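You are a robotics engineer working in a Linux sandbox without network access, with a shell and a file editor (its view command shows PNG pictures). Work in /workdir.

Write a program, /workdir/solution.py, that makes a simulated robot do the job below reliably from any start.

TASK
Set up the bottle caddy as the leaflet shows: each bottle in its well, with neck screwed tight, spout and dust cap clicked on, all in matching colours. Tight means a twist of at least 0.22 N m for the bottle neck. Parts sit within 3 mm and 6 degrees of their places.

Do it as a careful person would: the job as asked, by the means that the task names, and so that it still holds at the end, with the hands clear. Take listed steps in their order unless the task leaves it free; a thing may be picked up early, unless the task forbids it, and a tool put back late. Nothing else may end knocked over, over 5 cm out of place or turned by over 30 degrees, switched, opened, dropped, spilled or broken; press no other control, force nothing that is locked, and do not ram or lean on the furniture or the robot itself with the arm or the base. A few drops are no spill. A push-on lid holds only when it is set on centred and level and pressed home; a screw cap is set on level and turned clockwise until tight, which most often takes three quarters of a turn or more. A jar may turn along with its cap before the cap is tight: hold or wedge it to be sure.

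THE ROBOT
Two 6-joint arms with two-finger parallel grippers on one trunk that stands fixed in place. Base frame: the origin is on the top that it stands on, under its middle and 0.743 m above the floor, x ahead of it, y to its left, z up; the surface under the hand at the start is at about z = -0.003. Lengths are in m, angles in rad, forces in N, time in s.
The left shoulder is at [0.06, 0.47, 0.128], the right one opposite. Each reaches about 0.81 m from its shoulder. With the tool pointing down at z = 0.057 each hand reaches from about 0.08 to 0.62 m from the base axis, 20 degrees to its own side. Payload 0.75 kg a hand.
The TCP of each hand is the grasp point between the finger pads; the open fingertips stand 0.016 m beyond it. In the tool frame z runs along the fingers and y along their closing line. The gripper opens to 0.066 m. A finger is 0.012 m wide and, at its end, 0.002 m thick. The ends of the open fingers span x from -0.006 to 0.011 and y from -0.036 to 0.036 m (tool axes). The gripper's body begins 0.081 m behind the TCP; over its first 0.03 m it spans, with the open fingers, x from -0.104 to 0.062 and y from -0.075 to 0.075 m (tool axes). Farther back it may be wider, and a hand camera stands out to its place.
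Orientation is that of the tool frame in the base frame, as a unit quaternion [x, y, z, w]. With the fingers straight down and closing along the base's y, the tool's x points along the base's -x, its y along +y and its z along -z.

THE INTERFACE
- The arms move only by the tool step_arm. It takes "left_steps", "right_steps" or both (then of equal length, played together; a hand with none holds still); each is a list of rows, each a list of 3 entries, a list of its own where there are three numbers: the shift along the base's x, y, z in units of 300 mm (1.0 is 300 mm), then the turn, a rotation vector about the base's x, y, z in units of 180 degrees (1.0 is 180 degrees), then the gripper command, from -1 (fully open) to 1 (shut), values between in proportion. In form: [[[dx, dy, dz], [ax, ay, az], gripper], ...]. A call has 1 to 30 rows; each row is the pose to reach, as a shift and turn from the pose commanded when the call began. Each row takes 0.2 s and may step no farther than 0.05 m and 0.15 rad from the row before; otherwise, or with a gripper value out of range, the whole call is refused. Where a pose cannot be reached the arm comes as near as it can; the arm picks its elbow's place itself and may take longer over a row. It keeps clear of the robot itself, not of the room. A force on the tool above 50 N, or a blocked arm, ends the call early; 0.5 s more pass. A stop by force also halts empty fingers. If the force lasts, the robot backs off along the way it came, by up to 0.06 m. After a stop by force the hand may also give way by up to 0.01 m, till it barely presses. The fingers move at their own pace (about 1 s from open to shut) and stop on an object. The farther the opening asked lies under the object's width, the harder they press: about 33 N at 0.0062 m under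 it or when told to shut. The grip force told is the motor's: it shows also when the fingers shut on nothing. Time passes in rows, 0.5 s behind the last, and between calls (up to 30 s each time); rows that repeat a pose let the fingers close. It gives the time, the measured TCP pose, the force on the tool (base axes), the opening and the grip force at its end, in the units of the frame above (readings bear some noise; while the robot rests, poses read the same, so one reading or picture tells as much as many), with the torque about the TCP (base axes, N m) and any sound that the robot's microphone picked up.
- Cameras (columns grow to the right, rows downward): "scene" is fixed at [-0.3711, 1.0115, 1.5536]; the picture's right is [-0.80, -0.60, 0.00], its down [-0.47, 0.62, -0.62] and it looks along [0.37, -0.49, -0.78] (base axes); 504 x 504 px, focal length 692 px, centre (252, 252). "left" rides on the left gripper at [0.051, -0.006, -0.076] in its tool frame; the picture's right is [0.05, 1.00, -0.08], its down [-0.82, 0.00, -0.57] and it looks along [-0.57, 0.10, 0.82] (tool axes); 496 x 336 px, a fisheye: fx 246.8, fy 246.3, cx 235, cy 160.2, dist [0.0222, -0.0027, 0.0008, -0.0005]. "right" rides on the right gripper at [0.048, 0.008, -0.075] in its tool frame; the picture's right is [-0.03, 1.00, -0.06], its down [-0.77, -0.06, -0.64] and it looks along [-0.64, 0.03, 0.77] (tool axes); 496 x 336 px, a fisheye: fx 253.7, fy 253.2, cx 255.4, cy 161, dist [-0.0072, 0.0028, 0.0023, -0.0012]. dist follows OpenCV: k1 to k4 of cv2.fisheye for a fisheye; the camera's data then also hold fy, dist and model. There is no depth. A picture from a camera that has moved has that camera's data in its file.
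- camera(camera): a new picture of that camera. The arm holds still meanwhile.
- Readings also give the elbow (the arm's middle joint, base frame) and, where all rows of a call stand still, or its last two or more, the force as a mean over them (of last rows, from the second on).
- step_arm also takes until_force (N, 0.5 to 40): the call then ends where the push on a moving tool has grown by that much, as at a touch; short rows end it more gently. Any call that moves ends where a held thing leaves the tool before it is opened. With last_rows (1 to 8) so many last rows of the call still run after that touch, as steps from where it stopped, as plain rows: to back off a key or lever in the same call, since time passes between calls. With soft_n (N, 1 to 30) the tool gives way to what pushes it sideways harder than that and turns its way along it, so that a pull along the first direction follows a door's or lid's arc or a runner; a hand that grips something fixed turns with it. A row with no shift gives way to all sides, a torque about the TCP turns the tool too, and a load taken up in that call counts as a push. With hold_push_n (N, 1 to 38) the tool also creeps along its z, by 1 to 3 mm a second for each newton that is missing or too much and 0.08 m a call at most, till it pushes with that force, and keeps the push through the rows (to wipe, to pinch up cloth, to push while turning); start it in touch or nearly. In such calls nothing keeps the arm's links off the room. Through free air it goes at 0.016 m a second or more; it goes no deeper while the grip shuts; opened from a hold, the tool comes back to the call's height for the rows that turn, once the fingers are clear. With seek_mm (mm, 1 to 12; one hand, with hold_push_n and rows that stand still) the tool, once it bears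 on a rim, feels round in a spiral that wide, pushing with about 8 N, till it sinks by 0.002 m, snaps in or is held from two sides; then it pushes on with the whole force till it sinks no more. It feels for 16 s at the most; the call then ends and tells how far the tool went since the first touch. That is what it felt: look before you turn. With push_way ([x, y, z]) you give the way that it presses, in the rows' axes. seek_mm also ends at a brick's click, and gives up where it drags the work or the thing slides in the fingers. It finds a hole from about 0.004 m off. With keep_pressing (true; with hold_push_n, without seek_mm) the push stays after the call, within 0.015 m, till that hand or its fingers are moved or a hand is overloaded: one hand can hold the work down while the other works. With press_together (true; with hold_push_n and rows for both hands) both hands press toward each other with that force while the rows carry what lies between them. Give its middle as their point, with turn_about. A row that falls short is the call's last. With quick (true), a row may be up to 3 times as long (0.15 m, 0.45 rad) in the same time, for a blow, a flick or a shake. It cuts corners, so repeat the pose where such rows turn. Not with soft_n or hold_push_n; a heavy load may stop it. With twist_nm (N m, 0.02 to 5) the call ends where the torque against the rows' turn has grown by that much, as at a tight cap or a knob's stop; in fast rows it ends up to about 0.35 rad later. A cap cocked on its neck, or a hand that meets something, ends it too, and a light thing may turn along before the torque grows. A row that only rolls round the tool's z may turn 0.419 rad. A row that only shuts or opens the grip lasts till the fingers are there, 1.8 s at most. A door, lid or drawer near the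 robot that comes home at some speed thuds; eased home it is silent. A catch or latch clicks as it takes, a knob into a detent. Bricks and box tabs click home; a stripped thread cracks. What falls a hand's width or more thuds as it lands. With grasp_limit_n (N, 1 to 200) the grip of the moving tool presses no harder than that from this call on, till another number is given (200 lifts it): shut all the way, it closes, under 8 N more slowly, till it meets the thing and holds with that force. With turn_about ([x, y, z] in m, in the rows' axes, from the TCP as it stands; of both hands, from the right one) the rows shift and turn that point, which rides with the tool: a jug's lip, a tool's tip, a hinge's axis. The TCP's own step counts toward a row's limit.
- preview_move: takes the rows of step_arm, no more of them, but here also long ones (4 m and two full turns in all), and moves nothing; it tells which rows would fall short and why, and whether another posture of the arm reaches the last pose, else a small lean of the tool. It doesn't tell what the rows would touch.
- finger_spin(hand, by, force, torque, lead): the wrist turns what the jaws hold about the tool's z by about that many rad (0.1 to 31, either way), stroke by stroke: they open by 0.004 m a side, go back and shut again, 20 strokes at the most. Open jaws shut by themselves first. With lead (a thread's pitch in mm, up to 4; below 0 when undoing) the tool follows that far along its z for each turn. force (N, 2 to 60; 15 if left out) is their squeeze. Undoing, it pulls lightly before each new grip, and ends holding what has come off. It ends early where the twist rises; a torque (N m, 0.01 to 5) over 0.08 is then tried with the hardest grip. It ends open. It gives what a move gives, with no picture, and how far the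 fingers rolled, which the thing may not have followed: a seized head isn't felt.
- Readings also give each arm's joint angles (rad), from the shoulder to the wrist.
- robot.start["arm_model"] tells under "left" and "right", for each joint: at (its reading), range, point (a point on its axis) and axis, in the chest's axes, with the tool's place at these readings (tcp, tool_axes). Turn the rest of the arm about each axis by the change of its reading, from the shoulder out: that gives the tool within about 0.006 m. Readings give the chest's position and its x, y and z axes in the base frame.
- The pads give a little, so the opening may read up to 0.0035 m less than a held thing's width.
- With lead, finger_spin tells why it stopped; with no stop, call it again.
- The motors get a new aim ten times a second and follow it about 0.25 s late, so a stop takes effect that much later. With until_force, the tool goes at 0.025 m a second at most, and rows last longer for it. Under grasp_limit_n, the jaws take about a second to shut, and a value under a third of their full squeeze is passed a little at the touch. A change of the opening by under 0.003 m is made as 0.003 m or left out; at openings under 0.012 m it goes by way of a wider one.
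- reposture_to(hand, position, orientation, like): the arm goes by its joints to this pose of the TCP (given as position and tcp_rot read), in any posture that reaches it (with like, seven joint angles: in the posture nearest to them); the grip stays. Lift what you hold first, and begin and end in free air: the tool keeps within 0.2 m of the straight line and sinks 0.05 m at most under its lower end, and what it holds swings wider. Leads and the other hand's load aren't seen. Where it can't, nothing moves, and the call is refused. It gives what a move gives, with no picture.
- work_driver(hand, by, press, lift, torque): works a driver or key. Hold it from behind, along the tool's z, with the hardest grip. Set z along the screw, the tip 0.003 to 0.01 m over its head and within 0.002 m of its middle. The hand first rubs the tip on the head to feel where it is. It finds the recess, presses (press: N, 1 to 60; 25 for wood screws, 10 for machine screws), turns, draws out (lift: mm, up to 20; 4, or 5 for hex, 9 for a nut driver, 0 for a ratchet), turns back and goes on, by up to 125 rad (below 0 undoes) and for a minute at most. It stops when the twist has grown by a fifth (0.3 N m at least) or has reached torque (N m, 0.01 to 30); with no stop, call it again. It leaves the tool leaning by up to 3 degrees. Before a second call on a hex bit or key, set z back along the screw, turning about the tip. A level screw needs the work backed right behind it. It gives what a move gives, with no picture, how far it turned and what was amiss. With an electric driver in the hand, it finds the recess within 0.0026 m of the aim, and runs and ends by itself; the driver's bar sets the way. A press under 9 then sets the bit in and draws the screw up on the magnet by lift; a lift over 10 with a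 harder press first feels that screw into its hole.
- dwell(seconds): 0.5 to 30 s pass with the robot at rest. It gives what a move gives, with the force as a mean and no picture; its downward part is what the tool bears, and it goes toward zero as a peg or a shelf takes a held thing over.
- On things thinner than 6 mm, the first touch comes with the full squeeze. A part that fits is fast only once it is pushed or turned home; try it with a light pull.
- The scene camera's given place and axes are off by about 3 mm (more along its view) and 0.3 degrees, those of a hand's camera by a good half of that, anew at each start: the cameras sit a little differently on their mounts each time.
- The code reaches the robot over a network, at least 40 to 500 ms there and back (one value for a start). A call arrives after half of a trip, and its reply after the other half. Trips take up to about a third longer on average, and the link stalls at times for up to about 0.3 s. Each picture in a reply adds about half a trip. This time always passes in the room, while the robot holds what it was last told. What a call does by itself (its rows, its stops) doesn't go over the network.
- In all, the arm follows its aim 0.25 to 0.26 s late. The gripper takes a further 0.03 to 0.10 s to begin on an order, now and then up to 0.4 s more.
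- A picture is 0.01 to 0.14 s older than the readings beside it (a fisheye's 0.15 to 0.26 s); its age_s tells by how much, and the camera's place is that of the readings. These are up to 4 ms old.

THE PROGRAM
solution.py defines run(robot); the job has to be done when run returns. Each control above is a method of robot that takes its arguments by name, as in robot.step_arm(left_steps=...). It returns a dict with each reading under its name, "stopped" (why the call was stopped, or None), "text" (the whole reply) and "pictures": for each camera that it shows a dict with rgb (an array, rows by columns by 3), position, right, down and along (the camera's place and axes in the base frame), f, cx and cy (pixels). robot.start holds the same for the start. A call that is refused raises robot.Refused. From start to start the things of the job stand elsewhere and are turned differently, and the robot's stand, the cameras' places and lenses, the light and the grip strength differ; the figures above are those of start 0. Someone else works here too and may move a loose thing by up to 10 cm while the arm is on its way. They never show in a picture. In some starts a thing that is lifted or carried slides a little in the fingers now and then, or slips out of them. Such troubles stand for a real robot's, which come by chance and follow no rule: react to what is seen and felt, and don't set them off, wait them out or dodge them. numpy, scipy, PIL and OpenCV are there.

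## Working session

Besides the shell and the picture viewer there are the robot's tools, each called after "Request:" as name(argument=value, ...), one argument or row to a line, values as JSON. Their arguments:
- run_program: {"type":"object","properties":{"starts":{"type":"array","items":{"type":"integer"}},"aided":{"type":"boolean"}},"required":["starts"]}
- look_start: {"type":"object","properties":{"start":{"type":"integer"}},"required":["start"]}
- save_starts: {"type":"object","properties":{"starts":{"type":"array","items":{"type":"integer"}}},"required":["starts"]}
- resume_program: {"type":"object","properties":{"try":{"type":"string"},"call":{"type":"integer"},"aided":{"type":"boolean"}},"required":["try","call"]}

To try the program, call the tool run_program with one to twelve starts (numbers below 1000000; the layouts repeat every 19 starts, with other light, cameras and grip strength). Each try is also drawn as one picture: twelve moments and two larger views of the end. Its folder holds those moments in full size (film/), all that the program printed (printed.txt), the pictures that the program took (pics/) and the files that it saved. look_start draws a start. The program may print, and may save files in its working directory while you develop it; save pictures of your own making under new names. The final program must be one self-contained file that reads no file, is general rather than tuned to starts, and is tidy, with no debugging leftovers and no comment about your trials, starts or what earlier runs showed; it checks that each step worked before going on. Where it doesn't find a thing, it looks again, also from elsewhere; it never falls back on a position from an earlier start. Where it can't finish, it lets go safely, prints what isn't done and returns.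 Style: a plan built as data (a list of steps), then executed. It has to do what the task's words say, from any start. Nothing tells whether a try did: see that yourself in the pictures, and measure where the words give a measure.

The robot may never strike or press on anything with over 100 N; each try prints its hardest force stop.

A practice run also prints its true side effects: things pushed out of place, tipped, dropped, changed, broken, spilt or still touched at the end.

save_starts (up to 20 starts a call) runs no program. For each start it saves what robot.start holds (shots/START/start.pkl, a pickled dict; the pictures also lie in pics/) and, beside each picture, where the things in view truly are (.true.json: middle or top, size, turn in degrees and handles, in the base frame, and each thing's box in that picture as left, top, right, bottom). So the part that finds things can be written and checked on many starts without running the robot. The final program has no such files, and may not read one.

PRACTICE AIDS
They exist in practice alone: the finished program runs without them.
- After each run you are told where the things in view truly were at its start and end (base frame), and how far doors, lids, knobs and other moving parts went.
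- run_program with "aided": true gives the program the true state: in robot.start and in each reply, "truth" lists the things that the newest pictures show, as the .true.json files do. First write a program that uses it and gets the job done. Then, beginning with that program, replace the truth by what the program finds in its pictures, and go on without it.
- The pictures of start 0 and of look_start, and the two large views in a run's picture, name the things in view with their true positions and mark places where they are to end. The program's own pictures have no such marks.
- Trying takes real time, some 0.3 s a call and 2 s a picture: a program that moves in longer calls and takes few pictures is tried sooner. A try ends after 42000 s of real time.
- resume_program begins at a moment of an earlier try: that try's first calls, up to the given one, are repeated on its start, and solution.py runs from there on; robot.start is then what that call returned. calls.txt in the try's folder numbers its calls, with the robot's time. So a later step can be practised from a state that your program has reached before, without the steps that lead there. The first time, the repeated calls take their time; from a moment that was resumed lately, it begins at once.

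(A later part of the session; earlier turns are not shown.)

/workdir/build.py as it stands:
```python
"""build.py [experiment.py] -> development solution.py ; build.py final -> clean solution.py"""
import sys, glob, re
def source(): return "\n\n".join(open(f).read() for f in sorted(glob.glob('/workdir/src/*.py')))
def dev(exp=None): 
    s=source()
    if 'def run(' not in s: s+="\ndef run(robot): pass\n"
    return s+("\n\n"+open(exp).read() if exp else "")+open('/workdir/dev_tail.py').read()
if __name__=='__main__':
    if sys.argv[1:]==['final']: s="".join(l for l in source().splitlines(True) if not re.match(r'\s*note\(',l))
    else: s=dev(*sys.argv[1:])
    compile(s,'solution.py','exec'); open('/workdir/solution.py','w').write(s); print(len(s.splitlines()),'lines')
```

```bash
cd /workdir && cat src/70_handling.py exp/e6.py exp/e7.py dev_tail.py
```

```text
# ---------------------------------------------------------------- taking and leaving parts

IN_HAND = [3, 0.4, 3, 0.3, 8, 0.3, 0]  # how sure the pose of a part between the pads is, in the tool's axes


class Handling(Hands):
    """Finds, takes, carries and sets down parts."""

    def refit(self, thing, views, others, spread, reaches=(4, 2, 1), axes=np.eye(3)):
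        """The thing's pose as these views show it."""
        found, score = fit(thing, views, others, spread, reaches, axes)
        note("    refit", thing, len(views), round(score, 2), ((found.centre - thing.centre) @ axes / MM).round(1), (gap(found.pose, thing.pose)[1] @ axes / DEG).round(1), snap(found, views[-1], others))
        if score < FOUND / 2:
            raise Setback(f"the {thing} is not where it should be")
        return found.pose if thing.kind in ("bottle", "caddy") else frame(found.axis, thing.pose[:3, 1], found.pose[:3, 3])

    def close_in(self, arm, part, grip):
        """Brings the open fingers round the part, correcting the way by pictures."""
        arm.opening = opening_for(part)
        self.travel(arm, part.pose @ grip @ shift(-Z * 0.06))
        views, others = [self.look(arm)], self.room.others(part)
        spread = [6, 6, 3, 0.1, 0.1, 10, 0] if abs(part.axis[2]) > 0.98 else [6, 6, 3, 2, 2, 15, 0]
        part.pose = self.refit(part, views, others, spread, (12, 6, 3, 1))
        self.reach(arm, part.pose @ grip @ shift(-Z * 0.06))
        for back in (0.025, 0.0):
            views.append(self.look(arm))
            part.pose = self.refit(part, views[1:], others, spread)
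            arm.settle(part.pose @ grip @ shift(-Z * back))
        part.pose = self.refit(part, [views[-1], self.look(arm)], others, spread)
        if length(gap(part.pose @ grip, arm.pose)[0]) > 2 * MM:
            arm.settle(part.pose @ grip)

    def take(self, part, choice):
        arm, part.pose = choice.arm, choice.place
        self.close_in(arm, part, choice.grip)
        arm.grip(0.0, grasp_limit_n=GRIPS[part.kind].squeeze)
        arm.load, arm.hold = part, inverse(choice.grip)
        note("    took", part, arm.width / MM, GRIPS[part.kind].width * part.size, arm.read("grasp_force"))
        arm.line(shift(Z * 0.05) @ arm.tool(arm.meant))
        self.check_hold(arm, self.look(arm))

    def check_hold(self, arm, view):
        """Measures how the part sits in the hand."""
        part = arm.load
        if arm.width < 0.6 * GRIPS[part.kind].width * MM:
            raise Setback(f"the {part} is not in the hand")
        part.pose = self.refit(part, [view], [], IN_HAND, (4, 2, 1, 0.6), view.tool[:3, :3])
        view.hold = arm.hold = inverse(view.tool) @ part.pose

    def let_go(self, arm):
        """Opens the fingers and draws them back."""
        part, arm.load = arm.load, None
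        part.pose = arm.pose @ arm.hold
        arm.grip(opening_for(part))
        arm.line(arm.tool(arm.meant) @ shift(-Z * 0.04))

    def lower(self, arm, goal):
        """Lowers the tool to a pose in short steps, till it trails behind them. Returns how far above it that is."""
        for left in np.arange(0, (arm.pose - goal)[2, 3] - 2 * MM, 5 * MM)[::-1]:
            arm.line(shift(Z * left) @ goal, 0.15, free=False)
            note("      lower", left / MM, ((arm.pose - goal)[:3, 3] / MM).round(1), arm.read("force"))
            if (arm.pose - goal)[2, 3] > left + 4.5 * MM:
                break
        return (arm.pose - goal)[2, 3]

    def put_down(self, arm, choice):
        tool = choice.place @ choice.grip
        self.travel(arm, shift(Z * 0.03) @ tool)
        self.reach(arm, shift(Z * 0.03) @ tool)
        arm.line(shift(Z * 0.007) @ tool)
        self.lower(arm, shift(-Z * 0.003) @ tool)
        self.let_go(arm)

    def fetch(self, part):
        """Gets the part into a hand that can take it to its seat. Returns how."""
        for _ in range(4):
            transfer = Transfer(self.room, self.arms, part)
            if self.busy.load is not part:
                self.take(part, transfer.taking())
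            choice = transfer.leaving(self.busy)
            if np.allclose(choice.place, self.room.seat(part)):
                return choice
            self.put_down(self.busy, choice)
        raise Setback(f"no hand got the {part} in a fitting grip")

    def line_up(self, choice):
        """Brings the held part to just above what takes it. Returns the seat as this hand sees it."""
        arm, part = choice.arm, choice.arm.load
        base, others = self.room.base(part)
        seat, depth = choice.place @ choice.grip @ arm.hold, SEATS[part.kind].depth * MM * part.size
        offset, views = inverse(base.pose) @ seat, []
        self.travel(arm, seat @ shift(Z * (depth + 0.03)) @ inverse(arm.hold))
        self.reach(arm, seat @ shift(Z * (depth + 0.03)) @ inverse(arm.hold))
        for height in (0.014, 0.004):
            views.append(self.look(arm))
            self.check_hold(arm, views[-1])
            seat = self.refit(base, views, others, [4, 4, 3, 0.15, 0.15, 2, 0], (6, 3, 1.5, 1)) @ offset
            arm.settle(seat @ shift(Z * (depth + height)) @ inverse(arm.hold), arm.hold[:3, 3])
        note(self.refit(base, [self.look(arm)], others, [4, 4, 3, 0.15, 0.15, 2, 0], (6, 3, 1.5, 1)) is None)
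        return seat
def experiment(robot):
    h = Handling(robot); h.survey(); note(checkpoint(h))
    for kind, colour in [(k, c) for k in ("bottle", "neck", "spout") for c in COLOURS][:9]:
        try:
            part = h.room.parts[kind, colour]; note("STEP", part)
            c = h.fetch(part); arm = c.arm; seat = h.line_up(c); h.seat = seat
            if kind == "spout": note(checkpoint(h))
            note("    in", h.lower(arm, seat @ shift(Z * (0.004 if kind == "neck" else -0.002)) @ inverse(arm.hold)) / MM)
            h.look(arm); h.let_go(arm); part.pose = seat
            part.pose = h.refit(part, [h.look(arm)], h.room.others(part), [3, 3, 9, 2, 2, 3, 0], (9, 5, 2, 1))
            if kind == "neck":
                T = Transfer(h.room, h.arms, part); H = holds_for(part, np.zeros(1)); part.pose = pose(seat[:3, :3], part.pose[:3, 3])
                c = min([T.best(a, [part.pose], H, T.costs(a, [part.pose], H, 0.03)) for a in h.arms], key=lambda c: c.cost); arm = c.arm
                h.close_in(arm, part, c.grip); p0 = arm.pose
                r = h.link("finger_spin", hand=arm.side, by=16.0, force=15, torque=0.3, lead=4.0); arm.start_anew()
                note("    spun", gap(arm.pose, p0))
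                arm.line(arm.pose @ shift(-Z * 0.04)); part.pose = pose(seat[:3, :3], part.pose[:3, 3])
                h.refit(part, [h.look(arm)], h.room.others(part), [3, 3, 9, 2, 2, 3, 0], (9, 5, 2, 1))
            part.pose = h.room.seat(part); h.room.fitted.append(part)
            note(checkpoint(h))
        except Setback as e:
            print(part, str(e)[:80]); note("SETBACK", e)
            if h.busy.load: break
def experiment(robot):
    h = restore(open('/workdir/runs/008_start0/state_68.pkl', 'rb').read(), robot); arm = h.arms[0]; rng = np.random.default_rng(0); D = []
    for T in (shift([0.30, 0.06, 0.17]) @ turn(Z, -0.5) @ turn(Y, np.pi - 0.8), shift([0.30, 0.03, 0.15]) @ turn(Y, np.pi), shift([0.30, 0.15, 0.18]) @ turn(Z, -0.9) @ turn(Y, np.pi - 1.1)):
        h.travel(arm, arm.joints_for(T))
        for trial in range(18):
            G = shift(rng.normal(0, 1.5e-3, 3)) @ T; arm.line(shift(Z * 0.02) @ T); arm.line(G, 0.2); E = []
            for k in range(4):
                move = gap(G, arm.pose)[0]; E.append(move)
                if k == 3: break
                J = arm.jacobian(arm.joints)
                if trial % 2: step = np.linalg.solve(J, np.r_[0.7 * move, 0, 0, 0])
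                else:
                    W = np.array([.3, .1, .3, 1, 1, 0]); A = J[:3] * W * np.array([1, 1, .3])[:, None]; step = 0.8 * W * (A.T @ np.linalg.solve(A @ A.T + 0.03 ** 2 * np.eye(3), move * [1, 1, .3]))
                arm.send([arm.aim + step])
            D.append(E)
    D = np.reshape(D, (3, 9, 2, 4, 3)) / MM
    print(np.sqrt((D[..., :2] ** 2).sum(-1).mean(1)).round(1).tolist(), np.sqrt((D[..., 2] ** 2).mean(1)).round(1).tolist())


# ---- development only
import pickle, time, traceback
np.set_printoptions(precision=4, suppress=True, linewidth=200)
LOG, NOTES = [], []
def note(*a):
    NOTES.append(f"[{len(LOG)}] " + " ".join(f"{x:.4g}" if isinstance(x, float) else str(x) for x in a))
    if ECHO: print(NOTES[-1])
ECHO = False
SNAPS = []
def snap(t, v, others, n=256):
    r = min(t.reach * 1.3 * v.focal[0] / length(t.centre - v.eye), 168); s = n / 2 / r; c = v.project(t.centre)
    if r == 168: c = np.array([np.clip(c[0], 168, 328), 168]) if t.kind != "caddy" else np.array([250, 168])
    im = cv2.warpAffine((255 * (v.rgb / 255) ** .8).astype("u1"), np.array([[s, 0, n / 2 - s * c[0]], [0, s, n / 2 - s * c[1]]]), (n, n), flags=cv2.INTER_CUBIC)
    e = outline(t, v, others)
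    for p, k in zip(e.pixels, e.coloured): cv2.circle(im, tuple((((p - c) * s + n / 2) * 8).round().astype(int).tolist()), 5, (0, 0, 255) if k else (255, 0, 255), -1, cv2.LINE_AA, 3)
    cv2.putText(im, f"{len(SNAPS)} [{len(LOG)}] {t.kind}", (2, 12), 0, .42, (0, 255, 255)); SNAPS.append(cv2.imencode(".jpg", im, [1, 92])[1]); return f"#{len(SNAPS) - 1}"
def checkpoint(h):
    robot, h.link.robot = h.link.robot, None
    class P(pickle.Pickler):
        def persistent_id(s, o):
            if isinstance(o, type) and globals().get(o.__name__) is o and o.__module__ == Link.__module__: return o.__name__
            if isinstance(o, np.ndarray) and o.dtype == np.uint8 and o.ndim == 3: return cv2.imencode(".jpg", o, [1, 95])[1].tobytes()
            if isinstance(o, Shape): return next((("shape", k) for k, v in SHAPES.items() if v is o), None)
    with open(f"state_{len(LOG)}.pkl", "wb") as f: P(f).dump(h)
    h.link.robot = robot; return f"checkpoint {len(LOG)}"
def restore(data, robot=None):
    import io
    class U(pickle.Unpickler):
        def persistent_load(s, p): return globals()[p] if isinstance(p, str) else SHAPES[p[1]] if isinstance(p, tuple) else cv2.imdecode(np.frombuffer(p, "u1"), 1)
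    h = U(io.BytesIO(data)).load()
    if robot: h.link.robot = robot; h.link.reading = robot.start if "left_position" in robot.start else h.link.reading
    return h
def extra(o):
    return [l for l in o["text"].split("\n") if not l.startswith(("left_", "right_", "chest", "clock", "taken")) and "allow a turn" not in l]
class Recorder:
    def __init__(s, robot):
        s.robot, s.start, s.Refused = robot, robot.start, robot.Refused
    def __getattr__(s, name):
        def call(**kw):
            try: o = getattr(s.robot, name)(**kw)
            except s.Refused as e:
                LOG.append((name, kw, str(e), time.time())); raise
            LOG.append((name, kw, {**o, "pictures": {c: {k: v for k, v in p.items() if k != "rgb"} for c, p in o["pictures"].items()}}, time.time()))
            e = [l for l in extra(o) if "so far" not in l]
            if e: note("   robot:", name, e)
            return o
        return call
_run = globals().get("experiment") or run
def run(robot):
    t = time.time(); c = time.process_time()
    try: _run(Recorder(robot))
    except Exception:
        note(traceback.format_exc()); print(traceback.format_exc()[-600:])
    finally:
        note("real", time.time() - t, "cpu", time.process_time() - c)
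        pickle.dump((robot.start, LOG), open("log.pkl", "wb")); pickle.dump(SNAPS, open("snaps.pkl", "wb")); open("notes.txt", "w").write("\n".join(NOTES) + "\n")
```

```bash
cd /workdir && cat src/30_view.py src/45_sight.py src/55_parts.py
```

```text
# ---------------------------------------------------------------- pictures

def wedge(*levels):
    """The planes round some rectangles, each given as z, least and most x, least and most y in mm."""
    corners = [[x, y, z] for z, *sides in levels for x in sides[:2] for y in sides[2:]]
    return np.resize(np.unique(ConvexHull(np.multiply(corners, MM)).equations.round(6), axis=0), (12, 4))


FINGER = np.array([wedge((16, -2, 9, 0, 2), (-30, -20, 21, 3, 21), (-62, -32, 32, 5, 33)),
                   wedge((-46, -24, 27, 20, 52), (-85, -24, 27, 5, 52)),
                   wedge((-77, -45, 20, -40, 80), (-105, -120, 20, -40, 80))])


def camera_pose(picture):
    axes = np.column_stack([picture["right"], picture["down"], picture["along"]])
    return pose(Rotation.from_matrix(axes).as_matrix(), picture["position"])


class View:
    """A hand camera's picture, with the arm's state when it was taken."""

    def __init__(self, arm, picture):
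        self.arm, self.rgb, self.width = arm, picture["rgb"], arm.width
        self.focal = np.array([picture["f"], picture["fy"]])
        self.centre = np.array([picture["cx"], picture["cy"]]) - 0.5
        self.lens = np.append(np.array(picture["dist"])[::-1], 1)
        self.reading = arm.joints_for(shift(arm.footing) @ camera_pose(picture) @ inverse(arm.told_mount))
        self.patches, self.load, self.hold = {}, arm.load, arm.hold
        self.place()

    def place(self):
        self.tool = self.arm.tool(self.reading + self.arm.offset)
        self.pose = self.tool @ self.arm.mount

    @property
    def eye(self):
        return self.pose[:3, 3]

    def pixels(self, local):
        """Where points given in the camera's frame show."""
        radius = length(local[..., :2]) + 1e-12
        angle = np.arctan2(radius, local[..., 2])
        bent = angle * np.polyval(self.lens, np.minimum(angle, 1.3) ** 2)
        return local[..., :2] * (bent / radius)[..., None] * self.focal + self.centre

    def project(self, points):
        return self.pixels((points - self.eye) @ self.pose[:3, :3])

    def bearings(self, pixels):
        """Unit rays through pixels, in the camera's frame."""
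        flat = (pixels - self.centre) / self.focal
        angle = bent = length(flat) + 1e-12
        for _ in range(4):
            angle = bent / np.polyval(self.lens, np.minimum(angle, 1.3) ** 2)
        return np.concatenate([flat * (np.sin(angle) / bent)[..., None], np.cos(angle)[..., None]], -1)

    def rays(self, pixels):
        return self.bearings(pixels) @ self.pose[:3, :3].T

    def in_field(self, pixels, margin=2):
        inside = ((pixels > margin) & (pixels < np.array(self.rgb.shape[1::-1]) - 1 - margin)).all(-1)
        return inside & (length((pixels - self.centre) / self.focal) < 1.04)

    def to_fingers(self, rays, grown=0.5 * MM):
        """How far each ray runs till it meets the camera's own gripper."""
        eye, rays = self.arm.mount[:3, 3], rays @ self.tool[:3, :3]
        return np.min([entry(FINGER, eye * mirror - Y * self.width / 2, rays * mirror, grown).min(0)
                       for mirror in ([1, 1, 1], [1, -1, 1])], 0)

    def sees(self, points, things=(), grown=1.5 * MM):
        """Which points are in the picture, with neither the fingers nor these things in front of them."""
        rays, distance = unit(points - self.eye), length(points - self.eye)
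        seen = self.in_field(self.project(points))
        seen[seen] = self.to_fingers(rays[seen]) > distance[seen]
        for thing in things:
            thing = thing.at(self.tool @ self.hold) if thing is self.load else thing
            near = seen & (length(np.cross(rays, thing.centre - self.eye)) < thing.reach)
            if near.any():
                seen[near] = thing.entry(self.eye, rays[near], grown).min(0) > distance[near]
        return seen

    def clear_mask(self):
        rows, columns = np.indices(self.rgb.shape[:2])[:, 2::4, 2::4]
        pixels = np.column_stack([columns.ravel(), rows.ravel()])
        clear = self.in_field(pixels, 0) & np.isinf(self.to_fingers(self.rays(pixels), 2 * MM))
        return np.kron(clear.reshape(rows.shape), np.ones((4, 4), np.uint8))

    def colours(self, pixels):
        """The white-balanced colours at any pixels, whole or not."""
        flat = np.resize(pixels.astype(np.float32), (pixels.size // 2048 + 1, 1024, 2))
        found = cv2.remap(self.rgb, flat, None, cv2.INTER_LINEAR, borderMode=cv2.BORDER_REPLICATE)
        return found.reshape(-1, 3)[:pixels.size // 2].reshape(pixels.shape[:-1] + (3,)) * self.arm.balance
# ---------------------------------------------------------------- fitting shapes to pictures

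# Hue and its leeway in degrees, and the saturations between which a colour begins to count.
TINTS = {"green": (108, 30, 0.15, 0.5), "orange": (27, 11, 0.35, 0.85), "red": (-5, 14, 0.25, 0.65),
         "yellow": (47, 11, 0.35, 0.85), "copper": (14, 16, 0.35, 0.75), "walnut": (18, 14, 0.1, 0.35),
         "beech": (26, 9, 0.2, 0.6), "white": (0, 999, 0.4, 0.05)}
Edges = namedtuple("Edges", "view points pixels normals coloured")


def likeness(rgb, colour):
    """From 0 to 1, how much these white-balanced pixels look like the colour."""
    hue, leeway, pale, vivid = TINTS[colour]
    hsv = cv2.cvtColor(rgb.astype(np.float32).reshape(1, -1, 3), cv2.COLOR_RGB2HSV).reshape(rgb.shape)
    off = np.abs((hsv[..., 0] - hue + 180) % 360 - 180) / leeway
    return np.exp(-off ** 3) * ((hsv[..., 1] - pale) / (vivid - pale)).clip(0, 1) * ((hsv[..., 2] - 15) / 30).clip(0, 1)


def outline(thing, view, others):
    """The edges of the thing that the view should show. Normals point away from the coloured side."""
    shape, eye = thing.shape, thing.local(view.eye)
    lines = shape.edges(eye)
    crease = np.arange(len(lines))[::-1] < shape.creases
    seen = entry(shape.planes, eye, unit(lines[:, :3] - eye), -0.4 * MM).min(0) > length(lines[:, :3] - eye)
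    points, ways, crease = lines[seen, :3], lines[seen, 3:], crease[seen]
    aside = unit(np.cross(points - eye, ways)) * MM

    def beside(offset):
        """0 for nothing, 1 for a plain and 2 for a coloured piece, so many mm to the side of each point."""
        hit = entry(shape.planes, eye, unit(points + offset * aside - eye))
        return np.isfinite(hit.min(0)) * (1 + shape.coloured[hit.argmin(0)])

    behind, ahead = beside(-0.45), beside(0.45)
    aside[ahead > behind] *= -1
    coloured = (behind == 2) != (ahead == 2)
    keep = np.where(coloured, beside(-2.5 * length(eye) / view.focal[0] / MM) == 2, (behind != ahead) | crease)
    keep[keep] = view.sees(thing.world(points[keep]), others)
    pixels, along, out = [view.project(thing.world((points + step)[keep])) for step in (0, ways * 1e-4, aside)]
    normals = unit(along - pixels)[:, ::-1] * [1, -1]
    normals *= np.sign(dot(normals, out - pixels))[:, None]
    return Edges(view, points[keep], pixels, normals, coloured[keep])


def feel(edges, colour, reach):
    """How many pixels along each normal the picture's edge lies, and from 0 to 1 how distinct it is."""
    steps = np.arange(-int(2 * reach) - 4, int(2 * reach) + 5) / 2
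    line = edges.pixels[:, None] + steps[:, None] * edges.normals[:, None]
    along = edges.normals[:, None, ::-1] * [0.7, -0.7]
    strip = edges.view.colours(np.array([line - along, line + along])).mean(0)
    change = length(strip[:, 5:-1] + strip[:, 4:-2] - strip[:, 2:-4] - strip[:, 1:-5]) / (strip.mean((1, 2))[:, None] + 30)
    like = likeness(strip, colour)
    strength = np.where(edges.coloured[:, None], 2.6 * np.sqrt(change * (like[:, :-6] - like[:, 6:]).clip(0)), 1.6 * change)
    peak = (change[:, 1:-1] >= change[:, :-2]) & (change[:, 1:-1] > change[:, 2:])
    strength = strength[:, 1:-1] * peak
    rows, best = np.arange(len(strip)), (strength * (1 - 0.6 * (steps[4:-4] / reach) ** 2)).argmax(1)
    before, at, after = [change[rows, best + k] for k in range(3)]
    fine = ((after - before) / (4 * at - 2 * before - 2 * after + 1e-9)).clip(-0.5, 0.5)
    return steps[4 + best] + fine / 2, strength[rows, best].clip(0, 1)


def fit(thing, views, others, spread, reaches=(8, 4, 2, 1), axes=np.eye(3)):
    """Moves the thing till its edges meet those in the pictures, looking so many mm far in each round.

    spread is how sure its pose is: mm along and degrees about the axes, then percent of its size.
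    Returns the moved thing and the share of its outline that the pictures confirm.
    """
    pivot, x, score = pose(axes, thing.centre), np.zeros(7), 0.0
    spread, hung = np.multiply(spread, [MM] * 3 + [DEG] * 3 + [0.01]) + 1e-7, inverse(pivot) @ thing.pose

    def moved(x):
        return Thing(thing.kind, thing.colour, nudged(pivot, x[:6]) @ hung, thing.size * (1 + x[6]), thing.shape)

    def misses(x):
        guess = moved(x)
        return np.concatenate([(dot(e.view.project(guess.world(e.points)) - e.pixels, e.normals) - offset)
                               for e, offset, _ in felt])[:, None]

    for reach in reaches:
        outlines = [e for e in (outline(moved(x), view, others) for view in views) if len(e.points) > 4]
        if not outlines:
            return thing, 0.0
        spans = [max(2.0, reach * MM * e.view.focal[0] / length(thing.centre - e.view.eye)) for e in outlines]
        felt = [(e, *feel(e, thing.colour, span)) for e, span in zip(outlines, spans)]
        strength = np.concatenate([s for _, _, s in felt])
        x = solve(misses, x, spread, np.mean(spans) * np.array([1.0, 0.45]), 0.6 * np.mean(spans) / (strength[:, None] + 1e-3))
    coloured = np.concatenate([e.coloured for e in outlines]) + 0.3
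    return moved(x), (coloured * strength / (1 + (misses(x)[:, 0] / 1.1) ** 4)).sum() / (coloured.sum() + 8)
# ---------------------------------------------------------------- finding the parts

# How each kind of part can rest on a top: the angle of its axis from the vertical. The first is the usual one.
RESTS = {"bottle": (0, 90), "jigger": (0, 88, 180), "neck": (0, 112, 90, 180), "spout": (90, 107, 71, 0), "cap": (91.5, 0, 180)}
PARTS = [(kind, colour) for kind in RESTS for colour in (["copper"] if kind == "jigger" else COLOURS)]
FOUND, SURE = 0.3, 0.58  # the least score of a thing that is there, and a score that no other thing reaches
FLAT = [10, 10, 2, 0.5, 0.5, 30, 0]  # how sure the pose of a part on the table is


def nearest(views, point, others, count):
    """The views that show the point from nearest by."""
    return sorted((v for v in views if v.sees(point[None], others)[0]), key=lambda v: length(v.eye - point))[:count]


def resting(part, tilt, yaw, spot):
    """The part as it rests on a top, with its middle above the spot."""
    part = part.at(turn(Z, yaw) @ turn(Y, tilt * DEG))
    low = np.append(part.centre[:2], part.bottom)
    return part.at(shift(spot - low) @ part.pose)


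def flipped(part):
    return part.at(part.pose @ shift(Z * part.height) @ turn(Y, np.pi))


def patches(view, colour):
    """The ray to the middle and the solid angle of each patch of a colour in the picture."""
    if colour not in view.patches:
        like = likeness(cv2.GaussianBlur(view.rgb, (0, 0), 0.8) * view.arm.balance, colour) * view.clear_mask()
        found = []
        for level in (0.42, 0.56, 0.7):
            mask = cv2.morphologyEx((like > level).astype(np.uint8), cv2.MORPH_OPEN, np.ones((3, 3)))
            _, _, stats, middles = cv2.connectedComponentsWithStats(cv2.morphologyEx(mask, cv2.MORPH_CLOSE, np.ones((7, 7))))
            found.append(np.column_stack([middles, stats[:, 4] / view.focal.prod()])[1:])
        view.patches[colour] = np.vstack(found)
    return view.rays(view.patches[colour][:, :2]), view.patches[colour][:, 2]


def sightings(part, views, others, count):
    """Level shifts that take the resting part to where most pictures show a patch of its colour and size."""
    sections = part.shape.pieces[part.shape.coloured].reshape(-1, 6)
    radii, heights = breadth(sections, COMPASS[::6]).max(1) * part.size, sections[:, 2]
    middle, area = part.world(Z * np.average(heights, weights=radii)), 2 * radii.mean() * np.ptp(heights) * part.size
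    spots, sources = [], []
    for k, view in enumerate(views):
        rays, angles = patches(view, part.colour)
        distance = (middle[2] - view.eye[2]) / rays[:, 2].clip(None, -0.01)
        points, share = view.eye + rays * distance[:, None], angles * distance ** 2 / area
        good = (distance < 0.6) & (share > 0.15) & (share < 2.6) & view.sees(points, others, 0)
        spots += list((points + unit(rays * [1, 1, 0]) * 0.02 * (part.kind == "bottle"))[good])
        sources += [k] * good.sum()
    spots, sources, found = np.reshape(spots, (-1, 3)), np.array(sources), []
    while len(spots) and len(found) < count:
        near = np.exp(-(length(spots[:, None] - spots) / (0.4 * part.reach + 3 * MM)) ** 2)
        near = near[sum(near[sources == k].max(0) for k in set(sources)).argmax()]
        found.append(np.average(spots, 0, near) - middle)
        spots, sources = spots[near < 0.05], sources[near < 0.05]
    return found


def colour_share(part, views, others):
    """How much of the part's coloured surface shows its colour."""
    shares = [0.0]
    for edges in (outline(part, view, others) for view in views):
        inside = (edges.pixels - 3 * edges.normals)[edges.coloured]
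        shares += list(likeness(edges.view.colours(inside), part.colour) > 0.25) if len(inside) else []
    return np.mean(shares)


def open_end(cap, views, others):
    """Above 0 where the pictures show the cap's dark hole at its foot, below 0 where they show it at its top."""
    ring, vote = COMPASS[::2], 0.0
    for view, (height, sign) in itertools.product(views, [(0, 1), (cap.shape.height, -1)]):
        end = cap.world(Z * height)
        facing = -sign * unit(view.eye - end) @ cap.axis
        pixels = facing * 0.01 * view.focal[0] / length(view.eye - end)
        if facing > 0.25 and view.sees(end[None], others)[0]:
            middle, lip = [view.colours(view.project(cap.world(Z * height + ring * r * MM))).max(1) for r in (2, 6.6)]
            vote += sign * min(pixels, 10) * np.clip(0.8 - np.median(middle) / np.percentile(lip, 60), -0.2, 0.2)
    return vote


def find_part(part, views, others, level, tilts, count):
    """The best match for the part in the pictures, and its score. level(point) is the table's height."""
    best, reach = (0.0, None), part.reach / MM
    for tilt in tilts:
        base = resting(part, tilt, 0, Z * level(0.3 * X))
        lying = 0 < tilt < 180
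        yaws = np.arange(0, 360, 60) if lying else [0, 30, 60] if part.kind == "bottle" else [0]
        for move in sightings(base, views, others, count):
            if best[0] > SURE:
                break
            middle = move + base.world(Z * part.shape.pieces[part.shape.coloured][..., 2].mean())
            close = nearest(views, middle, others, 7)
            place = shift(move + Z * (level(middle) - level(0.3 * X)) - middle) @ base.pose
            spread = [15, 15, 8 if lying else 2, 3, 3, 40, 0] if lying else FLAT
            tries = [fit(part.at(shift(middle) @ turn(Z, yaw * DEG) @ place), close[:4], others, spread, (3 + reach / 6, 5, 3)) for yaw in yaws]
            guess, score = fit(max(tries, key=lambda t: t[1])[0], close, others, spread, (5, 3, 1))
            score *= colour_share(guess, close, others)
            note("      ", part, guess.centre, len(close), score)
            best = max(best, (score, guess), key=lambda b: b[0])
    if best[1] and part.kind == "cap" and open_end(best[1], views, others) < 0:
        return flipped(best[1]), best[0]
    return best[::-1]
```

```bash
cd /workdir && cat src/57_room.py src/40_calib.py dv.py; ls runs/013_start4 runs/013_start0 runs/013_start10
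```

```text
# ---------------------------------------------------------------- the room

CELL = 3 * MM
GRID = np.dstack(np.meshgrid(np.arange(-0.2, 0.85, CELL), np.arange(-0.75, 0.75, CELL), -5 * MM)).astype(np.float32)


def fixture(kind, pieces, place=np.eye(4), colour="beech"):
    return Thing(kind, colour, place, shape=Shape(pieces, step=15))


POLE = fixture("pole", lathe((-10, 57), (50, 57), (100, 32), (110, 20), (900, 20)))


def top_view(views):
    """The table's top, as the median of the pictures at each point of GRID."""
    points, layers = GRID.reshape(-1, 3), []
    for view in views:
        pixels = view.project(points).astype(np.float32).reshape(GRID.shape[:2] + (2,))
        seen = (cv2.remap(view.clear_mask(), pixels, None, cv2.INTER_NEAREST) > 0) & (length(GRID - view.eye) < 0.6)
        layers.append(np.where(seen[..., None], view.colours(pixels), np.inf).astype(np.float32))
    layers = np.sort(layers, axis=0)
    middle = np.take_along_axis(layers, np.isfinite(layers).sum(0)[None] // 2, 0)[0]
    return np.where(np.isfinite(middle), middle, 0)


def find_oblong(picture, allowed, sizes, angles):
    """Pose and half sides of the rectangle whose four sides show best in the allowed part of the top view."""
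    smooth = np.log(cv2.GaussianBlur(picture, (0, 0), 0.8) + 20)
    down, across = np.gradient(smooth, axis=(0, 1))
    best = (-1,)
    for angle in angles:
        axes = turn(Z, angle)[:2, :2].T
        contrast = [np.tanh(length(across * way[0] + down * way[1]) / 0.14) * allowed for way in axes]
        for half in sizes:
            score, span = allowed * 1.0, int(length(half) / CELL) + 2
            for k, side in itertools.product((0, 1), (-1, 1)):
                ends = (side * half[k] * axes[k] + np.outer([-0.9, 0.9], half[1 - k] * axes[1 - k])) / CELL + span
                line = cv2.line(np.zeros((2 * span + 1,) * 2, np.float32), *ends.round().astype(int).tolist(), 1)
                score *= cv2.filter2D(contrast[k].astype(np.float32), -1, line / line.sum()).clip(0.02) ** (k + 1)
            if score.max() > best[0]:
                best = score.max(), shift(GRID.reshape(-1, 3)[score.argmax()]) @ turn(Z, angle), half
    return best[1:]


def paper_edge(place, views, sideways):
    """At which of these places along its foot the upright white sheet ends."""
    spots = carry(place, (np.outer(sideways, Y)[:, None] + np.outer(np.arange(10, 110, 5), Z * MM)).reshape(-1, 3))
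    seen = np.array([view.sees(spots) & (length(view.eye - spots) < 0.5) for view in views])
    white = np.array([likeness(view.colours(view.project(spots)), "white") for view in views])
    share = np.divide(*[np.reshape(tally, (len(views), len(sideways), -1)).sum((0, 2)) for tally in (white * seen, seen + 1e-9)])
    return sideways[2 + np.argmax(share[:-4] - np.maximum.accumulate(share[::-1])[::-1][4:])]


def find_leaflet(points, views):
    """The leaflet is the leaning plane that holds most of the points seen."""
    points = points[(points[:, 2] > 0.01) & (length(points - [0.55, 0, 0.12]) < 0.45)]
    trios = np.random.default_rng(0).choice(points, (300, 3))
    normals = unit(np.cross(trios[:, 1] - trios[:, 0], trios[:, 2] - trios[:, 0]))
    on = (np.abs(normals @ points.T - dot(normals, trios[:, 0])[:, None]) < 2 * MM) & (np.abs(normals[:, :1]) > 0.5)
    points = points[on[on.sum(1).argmax()]]
    normal = np.linalg.eigh(np.cov(points.T))[1][:, 0]
    across = unit(np.cross(Z, normal * np.sign(normal[0])))
    place = frame(np.cross(normal * np.sign(normal[0]), across), across, points.mean(0))
    low, high = np.percentile(carry(inverse(place), points), [0.5, 99.5], axis=0)
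    foot = -(place[2, 3] + 5 * MM) / place[2, 2]
    right, left = [paper_edge(place @ shift(Z * foot), views, y + way * np.arange(-5, 45) * MM) for y, way in ((low[1], -1), (high[1], 1))]
    sheet = block(1, (left - right) / 2 / MM + 2, 0, (high[2] - foot) / MM + 18)
    note("leaflet", (low[1] - right) / MM, (left - high[1]) / MM, (left - right) / MM)
    return fixture("leaflet", sheet, place @ shift([MM, (left + right) / 2, foot]), "white")


def balance_white(arm, leaflet, views):
    spots = np.random.default_rng(0).uniform(-0.9, 0.9, (300, 3)) * [0, leaflet.shape.radius, leaflet.height / 2]
    spots = leaflet.world(spots + Z * leaflet.height / 2)
    paper = np.vstack([v.colours(v.project(spots))[v.sees(spots)] for v in views if v.arm is arm and leaflet.local(v.eye)[0] < -0.1])
    arm.balance = arm.balance / np.median(paper / (paper.mean(1, keepdims=True) + 1e-6), axis=0).astype(np.float32)


class Room:
    """The furniture and the parts, as the pictures show them."""

    def __init__(self, arms, views):
        self.leaflet = find_leaflet(calibrate(arms, views), views)
        for arm in arms:
            balance_white(arm, self.leaflet, views)
        picture = top_view(views)
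        self.find_caddy(picture, views)
        self.find_furniture(picture, arms)
        self.parts, self.fitted, self.racks, self.slope = {}, [], [], np.array([0, 0, self.caddy.pose[2, 3]])
        self.find_parts(views, SURE, 3)
        self.find_parts(views, FOUND, 9)
        self.find_level()
        self.racks = [self.find_rack(kind, side, picture, views) for kind, side in (("peg rack", 1), ("socket rack", -1))]
        self.wells = self.read_labels(views)
        note(setattr(self, "picture", picture.clip(0, 255).astype("u1")), self.slope, self.wells)

    def find_caddy(self, picture, views):
        middle = (np.abs(GRID[..., :2] - [0.29, 0]) < [0.16, 0.34]).all(-1)
        plate = breadth(SHAPES["caddy"].pieces[0, 0], np.array([X, Y]))
        place, half = find_oblong(picture, middle, np.outer(np.arange(0.9, 1.11, 0.025), plate), np.arange(-104, -75, 2) * DEG)
        self.caddy, score = fit(Thing("caddy", "walnut", place, half[0] / plate[0]), views, [self.leaflet],
                                [9, 9, 6, 0.1, 0.1, 3, 3], (8, 5, 3, 2, 1))
        note("caddy", self.caddy.pose[:3, 3], gap(self.caddy.pose, turn(Z, -np.pi / 2))[1] / DEG, self.caddy.size, score)
        if score < FOUND:
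            raise Setback("the caddy is not in the pictures")

    def find_furniture(self, picture, arms):
        yaw = np.arctan2(self.caddy.pose[1, 1], self.caddy.pose[0, 1])
        place = find_oblong(picture, picture.any(2), [np.array([0.4, 0.6])], yaw + np.arange(-4, 4.1, 0.5) * DEG)[0]
        place[2, 3] = self.caddy.pose[2, 3]
        self.table = fixture("table", block(400, 600, -100, 0), place)
        stand = block(75, self.leaflet.shape.radius / MM, 0, 3, x=75)
        self.fixtures = [self.leaflet, fixture("stand", stand, frame(Z, self.leaflet.pose[:3, 1], self.leaflet.pose[:3, 3])),
                         fixture("wall", block(900, 100, 0, 900, y=-695), place), POLE,
                         fixture("counter", block(900, 100, 0, 200, y=760) + block(100, 900, 0, 250, x=530), place)]
        for arm in arms:
            base = block(160, 110, 0, 6, x=-48) + lathe((0, 100), (12, 95), (12, 69), (85, 69), (165, 58))
            self.fixtures.append(fixture("base", base + block(60, 55, 0, 80, x=-110), shift(arm.shoulder * [1, 1, 0])))

    def find_parts(self, views, least, count, rests=1):
        """Adds the missing parts that these views show, trying so many places and ways of resting for each."""
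        for kind, colour in [key for key in PARTS if key not in self.parts]:
            part = Thing(kind, colour, np.eye(4), self.caddy.size)
            part, score = find_part(part, views, self.others(), self.level, RESTS[kind][:rests], count)
            note("found", kind, colour, score, part and part.centre, part and part.axis)
            if score > least:
                self.parts[kind, colour] = part

    def find_level(self):
        """The table's top is where the caddy and the standing parts have their feet."""
        feet = np.array([t.pose[:3, 3] for t in [self.caddy, *self.parts.values()] if t.axis[2] > 0.9])
        self.slope = solve(lambda x: feet[:, :2] @ x[:2, None] + x[2] - feet[:, 2:], self.slope, [0.01] * 3, [9 * MM, 2 * MM], MM)
        self.table.pose = frame(np.append(-self.slope[:2], 1), self.table.pose[:3, 1], self.on_table(self.table.centre))

    def find_rack(self, kind, side, picture, views):
        allowed = clearance(GRID[:, :, None] + Z * 9 * MM, np.zeros(1), self.others()) > 7 * MM
        allowed &= (GRID[..., 1] * side > 0) & (np.abs(self.table.local(GRID)[..., :2]) < [0.39, 0.59]).all(-1)
        plate = breadth(SHAPES[kind].pieces[0, 0], np.array([X, Y])) * self.caddy.size
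        places = [find_oblong(picture, allowed, [plate], angles)[0] for angles in np.arange(0, 180, 3).reshape(6, -1) * DEG]
        for _ in range(3):
            racks = [Thing(kind, "beech", pose(p[:3, :3], self.on_table(p[:3, 3])), self.caddy.size) for p in places]
            rack, score = max((fit(rack, nearest(views, rack.centre, [], 7), self.others(), FLAT, (9, 5, 2)) for rack in racks),
                              key=lambda found: found[1])
            note(kind, score, rack.centre)
            places = nudged(rack.pose, np.vstack([np.zeros(6), np.kron([[1], [-1]], np.diag([0.012, 0.01, 0, 0, 0, 0.1])[[0, 1, 5]])]))
        return rack

    def read_labels(self, views):
        """Where along the caddy each colour's well is, by the labels on their fronts."""
        front = np.array([[x, -34.6, z] for x in np.arange(-24, 25, 3) for z in (21, 25, 29, 33)])
        match = np.zeros((4, 4))
        for view, k in itertools.product(views, range(4)):
            spots = self.caddy.world((front + X * WELLS[k]) * MM)
            seen = view.sees(spots, self.others(self.caddy)) & (unit(spots - view.eye) @ self.caddy.pose[:3, 1] > 0.2)
            match[k] += [likeness(view.colours(view.project(spots)), colour) @ seen for colour in COLOURS]
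        note(match.round())
        return {COLOURS[c]: WELLS[k] for k, c in zip(*linear_sum_assignment(-match))}

    def level(self, points):
        return points[..., :2] @ self.slope[:2] + self.slope[2]

    def on_table(self, points):
        return points * [1, 1, 0] + self.level(points)[..., None] * Z

    def seat(self, part):
        """The pose in which the part is to end."""
        place = [self.wells.get(part.colour, RING), 0, WELL_FLOOR + SEATS[part.kind].height]
        return self.caddy.pose @ shift(np.multiply(place, MM * self.caddy.size))

    def base(self, part):
        """What the part goes onto, as one thing, and all else that may hide it."""
        if part.kind not in BASES:
            return self.caddy.at(self.caddy.pose), self.others(self.caddy)
        below = [other for other in self.fitted if other.colour == part.colour]
        place = self.seat(self.parts["bottle", part.colour])
        return Thing("bottle", part.colour, place, part.size, BASES[part.kind]), self.others(*below)

    def others(self, *left_out):
        """All that stands on the table or round it, but for these things."""
        return [t for t in [self.caddy, *self.fixtures, *self.racks, *self.parts.values()] if t not in left_out]
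# ---------------------------------------------------------------- calibration

def match_features(views):
    """Picture number and bearing of every feature, and the pairs of features that look alike."""
    sift = cv2.SIFT_create(nfeatures=900, contrastThreshold=0.012, enable_precise_upscale=True)
    bearings, looks = [], []
    for view in views:
        keys, look = sift.detectAndCompute(cv2.cvtColor(view.rgb, cv2.COLOR_RGB2GRAY), view.clear_mask())
        look = np.zeros((0, 128), np.float32) if look is None else look
        bearings.append(view.bearings(np.array([key.pt for key in keys]).reshape(-1, 2)))
        looks.append(np.sqrt(look / (look.sum(1, keepdims=True) + 1e-9)))
    first = np.cumsum([0] + [len(look) for look in looks])
    pairs = []
    for i, j in itertools.combinations([k for k, look in enumerate(looks) if len(look) > 1], 2):
        unlike = 1 - looks[i] @ looks[j].T
        best, nearest = unlike.argmin(1), np.partition(unlike, 1, axis=1)
        good = np.flatnonzero((nearest[:, 0] < 0.6 * nearest[:, 1]) & (unlike.argmin(0)[best] == np.arange(len(best))))
        pairs.append(np.column_stack([good + first[i], best[good] + first[j]]))
    return np.repeat(np.arange(len(views)), np.diff(first)), np.vstack(bearings), np.vstack(pairs)


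def intersect(eyes, rays, track):
    """The point nearest to the rays of each track, and by what angle each ray misses its point."""
    across = np.eye(3) - rays[:, :, None] * rays[:, None, :]
    gather = coo_matrix((np.ones(len(track)), (track, np.arange(len(track))))).tocsr()
    normal = (gather @ across.reshape(-1, 9)).reshape(-1, 3, 3) + 1e-9 * np.eye(3)
    points = np.linalg.solve(normal, (gather @ dot(across, eyes[:, None]))[..., None])[..., 0]
    return points, unit(points[track] - eyes) - rays


def mount_from_fingertips(arm, views):
    """The camera's mount, shifted so that the corners of the open fingertips lie where the pictures show them."""
    view, inward = views[0], np.array([1, -1])
    tips = np.array([8.3, 0, 16]) * MM - np.outer(inward, Y) * (np.mean([v.width for v in views]) / 2 + 0.25 * MM)
    patch = np.stack(np.meshgrid(*[np.arange(-24, 24, 0.25)] * 2), -1)
    corners = []
    for expected, way in zip(view.pixels(carry(inverse(arm.told_mount), tips)), inward):
        grey = cv2.GaussianBlur(np.mean([v.colours(expected + patch).mean(2) for v in views], 0), (0, 0), 1)
        finger = patch[grey < np.percentile(grey, [2, 70]).mean()]
        corners.append(expected + finger[np.argsort(finger @ [way, -1])[-6:]].mean(0))
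    step = solve(lambda x: view.pixels(carry(inverse(shift(x) @ arm.told_mount), tips)) - corners,
                 np.zeros(3), [3 * MM] * 3, [100] * 3, 0.3)
    note("tips", (step / MM).round(1), (view.pixels(carry(inverse(shift(step) @ arm.told_mount), tips)) - corners).ravel().round(1))
    return shift(step) @ arm.told_mount


def calibrate(arms, views):
    """Finds the joint offsets and camera mounts under which the pictures agree. Returns the points seen."""
    source, bearings, pairs = match_features(views)
    owner = np.array([arms.index(view.arm) for view in views])
    readings = np.array([view.reading for view in views])
    spread = np.tile(np.r_[np.array([0.7, 0.7, 0.7, 4, 3, 3]) * DEG, [0.05 * MM] * 3, [0.3 * DEG] * 3, [2 * MM] * 3], 2)
    mounts = [mount_from_fingertips(arm, [view for view in views if view.arm is arm]) for arm in arms]

    def sights(x, features):
        cameras = np.empty((len(views), 4, 4))
        for k, (arm, own) in enumerate(zip(arms, x.reshape(2, 15))):
            tools = shift(own[12:] - arm.footing) @ arm.tool(readings[owner == k] + own[:6])
            cameras[owner == k] = nudged(tools, own[6:12]) @ mounts[k]
        cameras = cameras[source[features]]
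        return cameras[:, :3, 3], dot(cameras[:, :3, :3], bearings[features, None])

    def skew_miss(x):
        (eye_a, ray_a), (eye_b, ray_b) = sights(x, pairs[:, 0]), sights(x, pairs[:, 1])
        base = unit(eye_b - eye_a)
        side_a, side_b = np.cross(base, ray_a), np.cross(base, ray_b)
        return (dot(side_a, ray_b) / np.sqrt(dot(side_a, side_a) + dot(side_b, side_b) + 1e-9))[:, None]

    def agreeing(x, limit):
        points, miss = intersect(*sights(x, pairs.ravel()), np.arange(pairs.size) // 2)
        return pairs[(length(miss).reshape(-1, 2).max(1) < limit) & (length(points) < 2)]

    x = np.zeros(30)
    pairs = agreeing(x, 8 * DEG)
    x = solve(skew_miss, x, spread, np.geomspace(0.08, 0.003, 12), 0.004)
    pairs = agreeing(x, 0.006)
    label = connected_components(coo_matrix((np.ones(len(pairs)), pairs.T), (len(source),) * 2), directed=False)[1]
    features = np.unique(pairs)
    for limit in (0.03, 0.008, 0.005):
        track = np.unique(label[features], return_inverse=True)[1]
        features = features[length(intersect(*sights(x, features), track)[1]) < limit]
        features = features[np.bincount(label[features])[label[features]] > 1]
        if len(features) < 300:
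            raise Setback("the pictures show too little to calibrate the arms")
        track = np.unique(label[features], return_inverse=True)[1]
        x = solve(lambda x: intersect(*sights(x, features), track)[1], x, spread, [0.003] * 2, 0.003)
    for arm, own, mount in zip(arms, x.reshape(2, 15), mounts):
        arm.meant = arm.meant + own[:6] - arm.offset
        arm.offset, arm.mount, arm.footing = own[:6], nudged(np.eye(4), own[6:12]) @ mount, own[12:]
    for view in views:
        view.place()
    points, miss = intersect(*sights(x, features), track)
    note("calib", len(pairs), (owner[source[pairs[:, 0]]] != owner[source[pairs[:, 1]]]).sum(), len(features), np.median(length(miss)) * 230, "\n", (x.reshape(2, 15) / np.r_[[DEG] * 6, [MM] * 3, [DEG] * 3, [MM] * 3]).round(2))
    return points[np.bincount(track) > 2]
import sys, importlib
sys.path.insert(0,'/workdir')
import build, os
open(f'/tmp/S{os.getpid()}.py','w').write(build.dev(os.environ.get('EXP')))
sys.path.insert(0,'/tmp'); S=importlib.import_module(f'S{os.getpid()}'); S.ECHO=True
sys.modules['S']=S
for _v in list(vars(S).values()):
    if isinstance(_v,type) and _v.__module__==S.__name__: _v.__module__='S'
from lib0 import load, save, truth0, rd, grid, plot, pickle, json
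globals().update({k:v for k,v in vars(S).items() if not k.startswith('__')})
def readlog(run):
    start,L=pickle.load(open(f'/workdir/runs/{run}/log.pkl','rb')); return start,L
class Done(BaseException): pass
class Replay:
    class Refused(Exception): pass
    def __init__(s,run,upto=10**9): s.run=run; s.start,s.L=readlog(run); s.i=0; s.upto=upto; s.files=picfiles(run,s.L)
    def __getattr__(s,name):
        if name.startswith('__'): raise AttributeError(name)
        def call(**kw):
            if s.i>=min(len(s.L),s.upto): raise Done()
            n,k,o,t=s.L[s.i]; s.i+=1; S.LOG.append(s.L[s.i-1])
            if n!=name or set(k)!=set(kw) or k.get('camera')!=kw.get('camera'): print('DIVERGED',s.i,n,name); raise Done()
            if isinstance(o,str): raise s.Refused(o)
            return {**o,'pictures':{c:{**p,'rgb':rd(s.files[s.i])} for c,p in o['pictures'].items()}}
        return call

import glob,types
def picfiles(run,L):
    F=sorted([f for f in glob.glob(f'/workdir/runs/{run}/pics/*.png') if not f.split('/')[-1].startswith('000_')],key=lambda f:int(f.split('/')[-1].split('_')[0]))
    return dict(zip([i+1 for i,l in enumerate(L) if l[0]=='camera'],F))
def allviews(run,ncal=20):
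    start,L=readlog(run); F=picfiles(run,L); link=Link(types.SimpleNamespace(start=start)); arms=[Arm(link,'left'),Arm(link,'right')]; V=[]
    for i,(n,k,o,t) in enumerate(L):
        if isinstance(o,str): continue
        if 'left_position' in o: link.reading=o
        if n=='camera' and k['camera']!='scene' and i+1 in F:
            a=arms[k['camera']=='right']; v=View(a,{**o['pictures'][a.side],'rgb':rd(F[i+1])}); v.i=i+1; v.read=link.reading; v.truth=o.get('truth'); V.append(v)
    P=calibrate(arms,V[:ncal])
    for v in V: v.place()
    return link,arms,V,P
def ortho(v,T,xr,zr,ppm=5,g=10):
    "rectify onto plane x-z of T, mm"
    x,z=np.meshgrid(np.arange(xr[0],xr[1],1/ppm),np.arange(zr[1],zr[0],-1/ppm))
    im=cv2.remap(v.rgb,v.project(carry(T,np.stack([x,0*x,z],-1).reshape(-1,3)*MM)).reshape(x.shape+(2,)).astype('f4'),None,cv2.INTER_CUBIC); im=(255*(im/255)**.75).astype('u1')
    for a in range(-500,500,g):
        for b in range(-500,500,g): cv2.circle(im,(round((a-xr[0])*ppm),round((zr[1]-b)*ppm)),1,(255,0,255) if a==0 or b==0 else (0,0,255),-1)
        if a%(2*g)==0: cv2.putText(im,str(a),(round((a-xr[0])*ppm)-8,12),0,.38,(0,0,255)); cv2.putText(im,str(a),(0,round((zr[1]-a)*ppm)+4),0,.38,(0,0,255))
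    return im
class Fake:
    "kinematic stand-in"
    class Refused(Exception): pass
    def __init__(s,n): s.start=load(n); s.r=dict(s.start); l=Link(s); s.a={k:Arm(l,k) for k in('left','right')}; l.reading=s.r; s.rows=0
    def step_arm(s,**kw):
        for k,a in s.a.items():
            if k+'_steps' in kw:
                m,w,g=kw[k+'_steps'][-1]; s.rows+=len(kw[k+'_steps']); T=a.read_pose(); T=pose(turn(w,np.pi)[:3,:3]@T[:3,:3],T[:3,3]+np.array(m)*.3)
                s.r[k+'_position']=T[:3,3]; s.r[k+'_tcp_rot']=Rotation.from_matrix(T[:3,:3]).as_quat(); s.r[k+'_joint angles']=np.insert(a.joints_for(T)*[-a.sign,1,1,-a.sign,1,-a.sign],2,0)
        return {**s.r,'stopped':None}
    def camera(s,camera): return {'pictures':s.start['pictures']}
def cached(run,n=32):
    f=f'/tmp/c_{run}.pkl'
    if not os.path.exists(f):
        S.ECHO=False; pickle.dump(allviews(run,n),open(f,'wb')); S.ECHO=True
    return pickle.load(open(f,'rb'))
def truths(V):
    out=[]
    for v in V:
        for t in (v.truth or []):
            if not any(o['name']==t['name'] and length(np.subtract(o['centre'],t['centre']))<.01 for o in out): out.append(t)
    return out
def draw(v,things,others=(),s=1,im=None):
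    im=cv2.resize((255*(v.rgb/255)**.8).astype('u1'),None,fx=s,fy=s,interpolation=cv2.INTER_CUBIC) if im is None else im
    for t in things:
        e=outline(t,v,[o for o in others if o is not t])
        for p,c in zip(e.pixels,e.coloured): cv2.circle(im,tuple(((p+.5)*s).astype(int).tolist()),int(s>2),(0,0,255) if c else (255,0,255),-1)
    return im
def zoom(v,t,others=(),n=240,more=()):
    r=t.reach*1.25*v.focal[0]/length(t.centre-v.eye); s=n/2/r; im=draw(v,[t,*more],others,s); c=((v.project(t.centre)+.5)*s); return cv2.getRectSubPix(im,(n,n),tuple(c.round()+.5))
def topdraw(pic,things):
    im=pic.clip(0,255).astype('u1').copy()
    for t in things:
        for p in t.world(t.shape.rings[:,:3]): cv2.circle(im,tuple(((p-GRID[0,0])[:2]/CELL).round().astype(int).tolist()),0,(0,0,255))
    return im.transpose(1,0,2)[::-1,::-1]
def state(run,n=None):
    F=sorted(glob.glob(f'/workdir/runs/{run}/state_*.pkl'),key=lambda f:int(f.split('_')[-1][:-4]))
    return restore(open(F[0] if n is None else f'/workdir/runs/{run}/state_{n}.pkl','rb').read())
def viewsof(run,h,lo=0,hi=10**9):
    start,L=readlog(run); F=picfiles(run,L); V={}; h.link.reading=start
    for i,(n,k,o,t) in enumerate(L):
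        if isinstance(o,str): continue
        if 'left_position' in o: h.link.reading=o
        if n=='camera' and k['camera']!='scene' and i+1 in F and lo<=i+1<=hi:
            a=h.arms[k['camera']=='right']; v=View(a,{**o['pictures'][a.side],'rgb':rd(F[i+1])}); v.read=h.link.reading; v.truth=o.get('truth'); v.qr=a.read_joints(); V[i+1]=v
    return V
def snaps(run,ids,n=5):
    s=pickle.load(open(f'/workdir/runs/{run}/snaps.pkl','rb')); return [cv2.imdecode(s[i],1) for i in ids if i<len(s)]
runs/013_start0:
calls.txt
film
film.png
log.pkl
notes.txt
pics
printed.txt
snaps.pkl
solution.py
state_100.pkl
state_135.pkl
state_169.pkl
state_206.pkl
state_286.pkl
state_341.pkl
state_387.pkl
state_68.pkl

runs/013_start10:
calls.txt
film
film.png
log.pkl
notes.txt
pics
printed.txt
snaps.pkl
solution.py
state_101.pkl
state_140.pkl
state_176.pkl
state_211.pkl
state_264.pkl
state_331.pkl
state_427.pkl
state_452.pkl
state_68.pkl

runs/013_start4:
calls.txt
film
film.png
log.pkl
notes.txt
pics
printed.txt
snaps.pkl
solution.py
state_100.pkl
state_132.pkl
state_169.pkl
state_206.pkl
state_255.pkl
state_356.pkl
state_402.pkl
state_443.pkl
state_451.pkl
state_68.pkl
```

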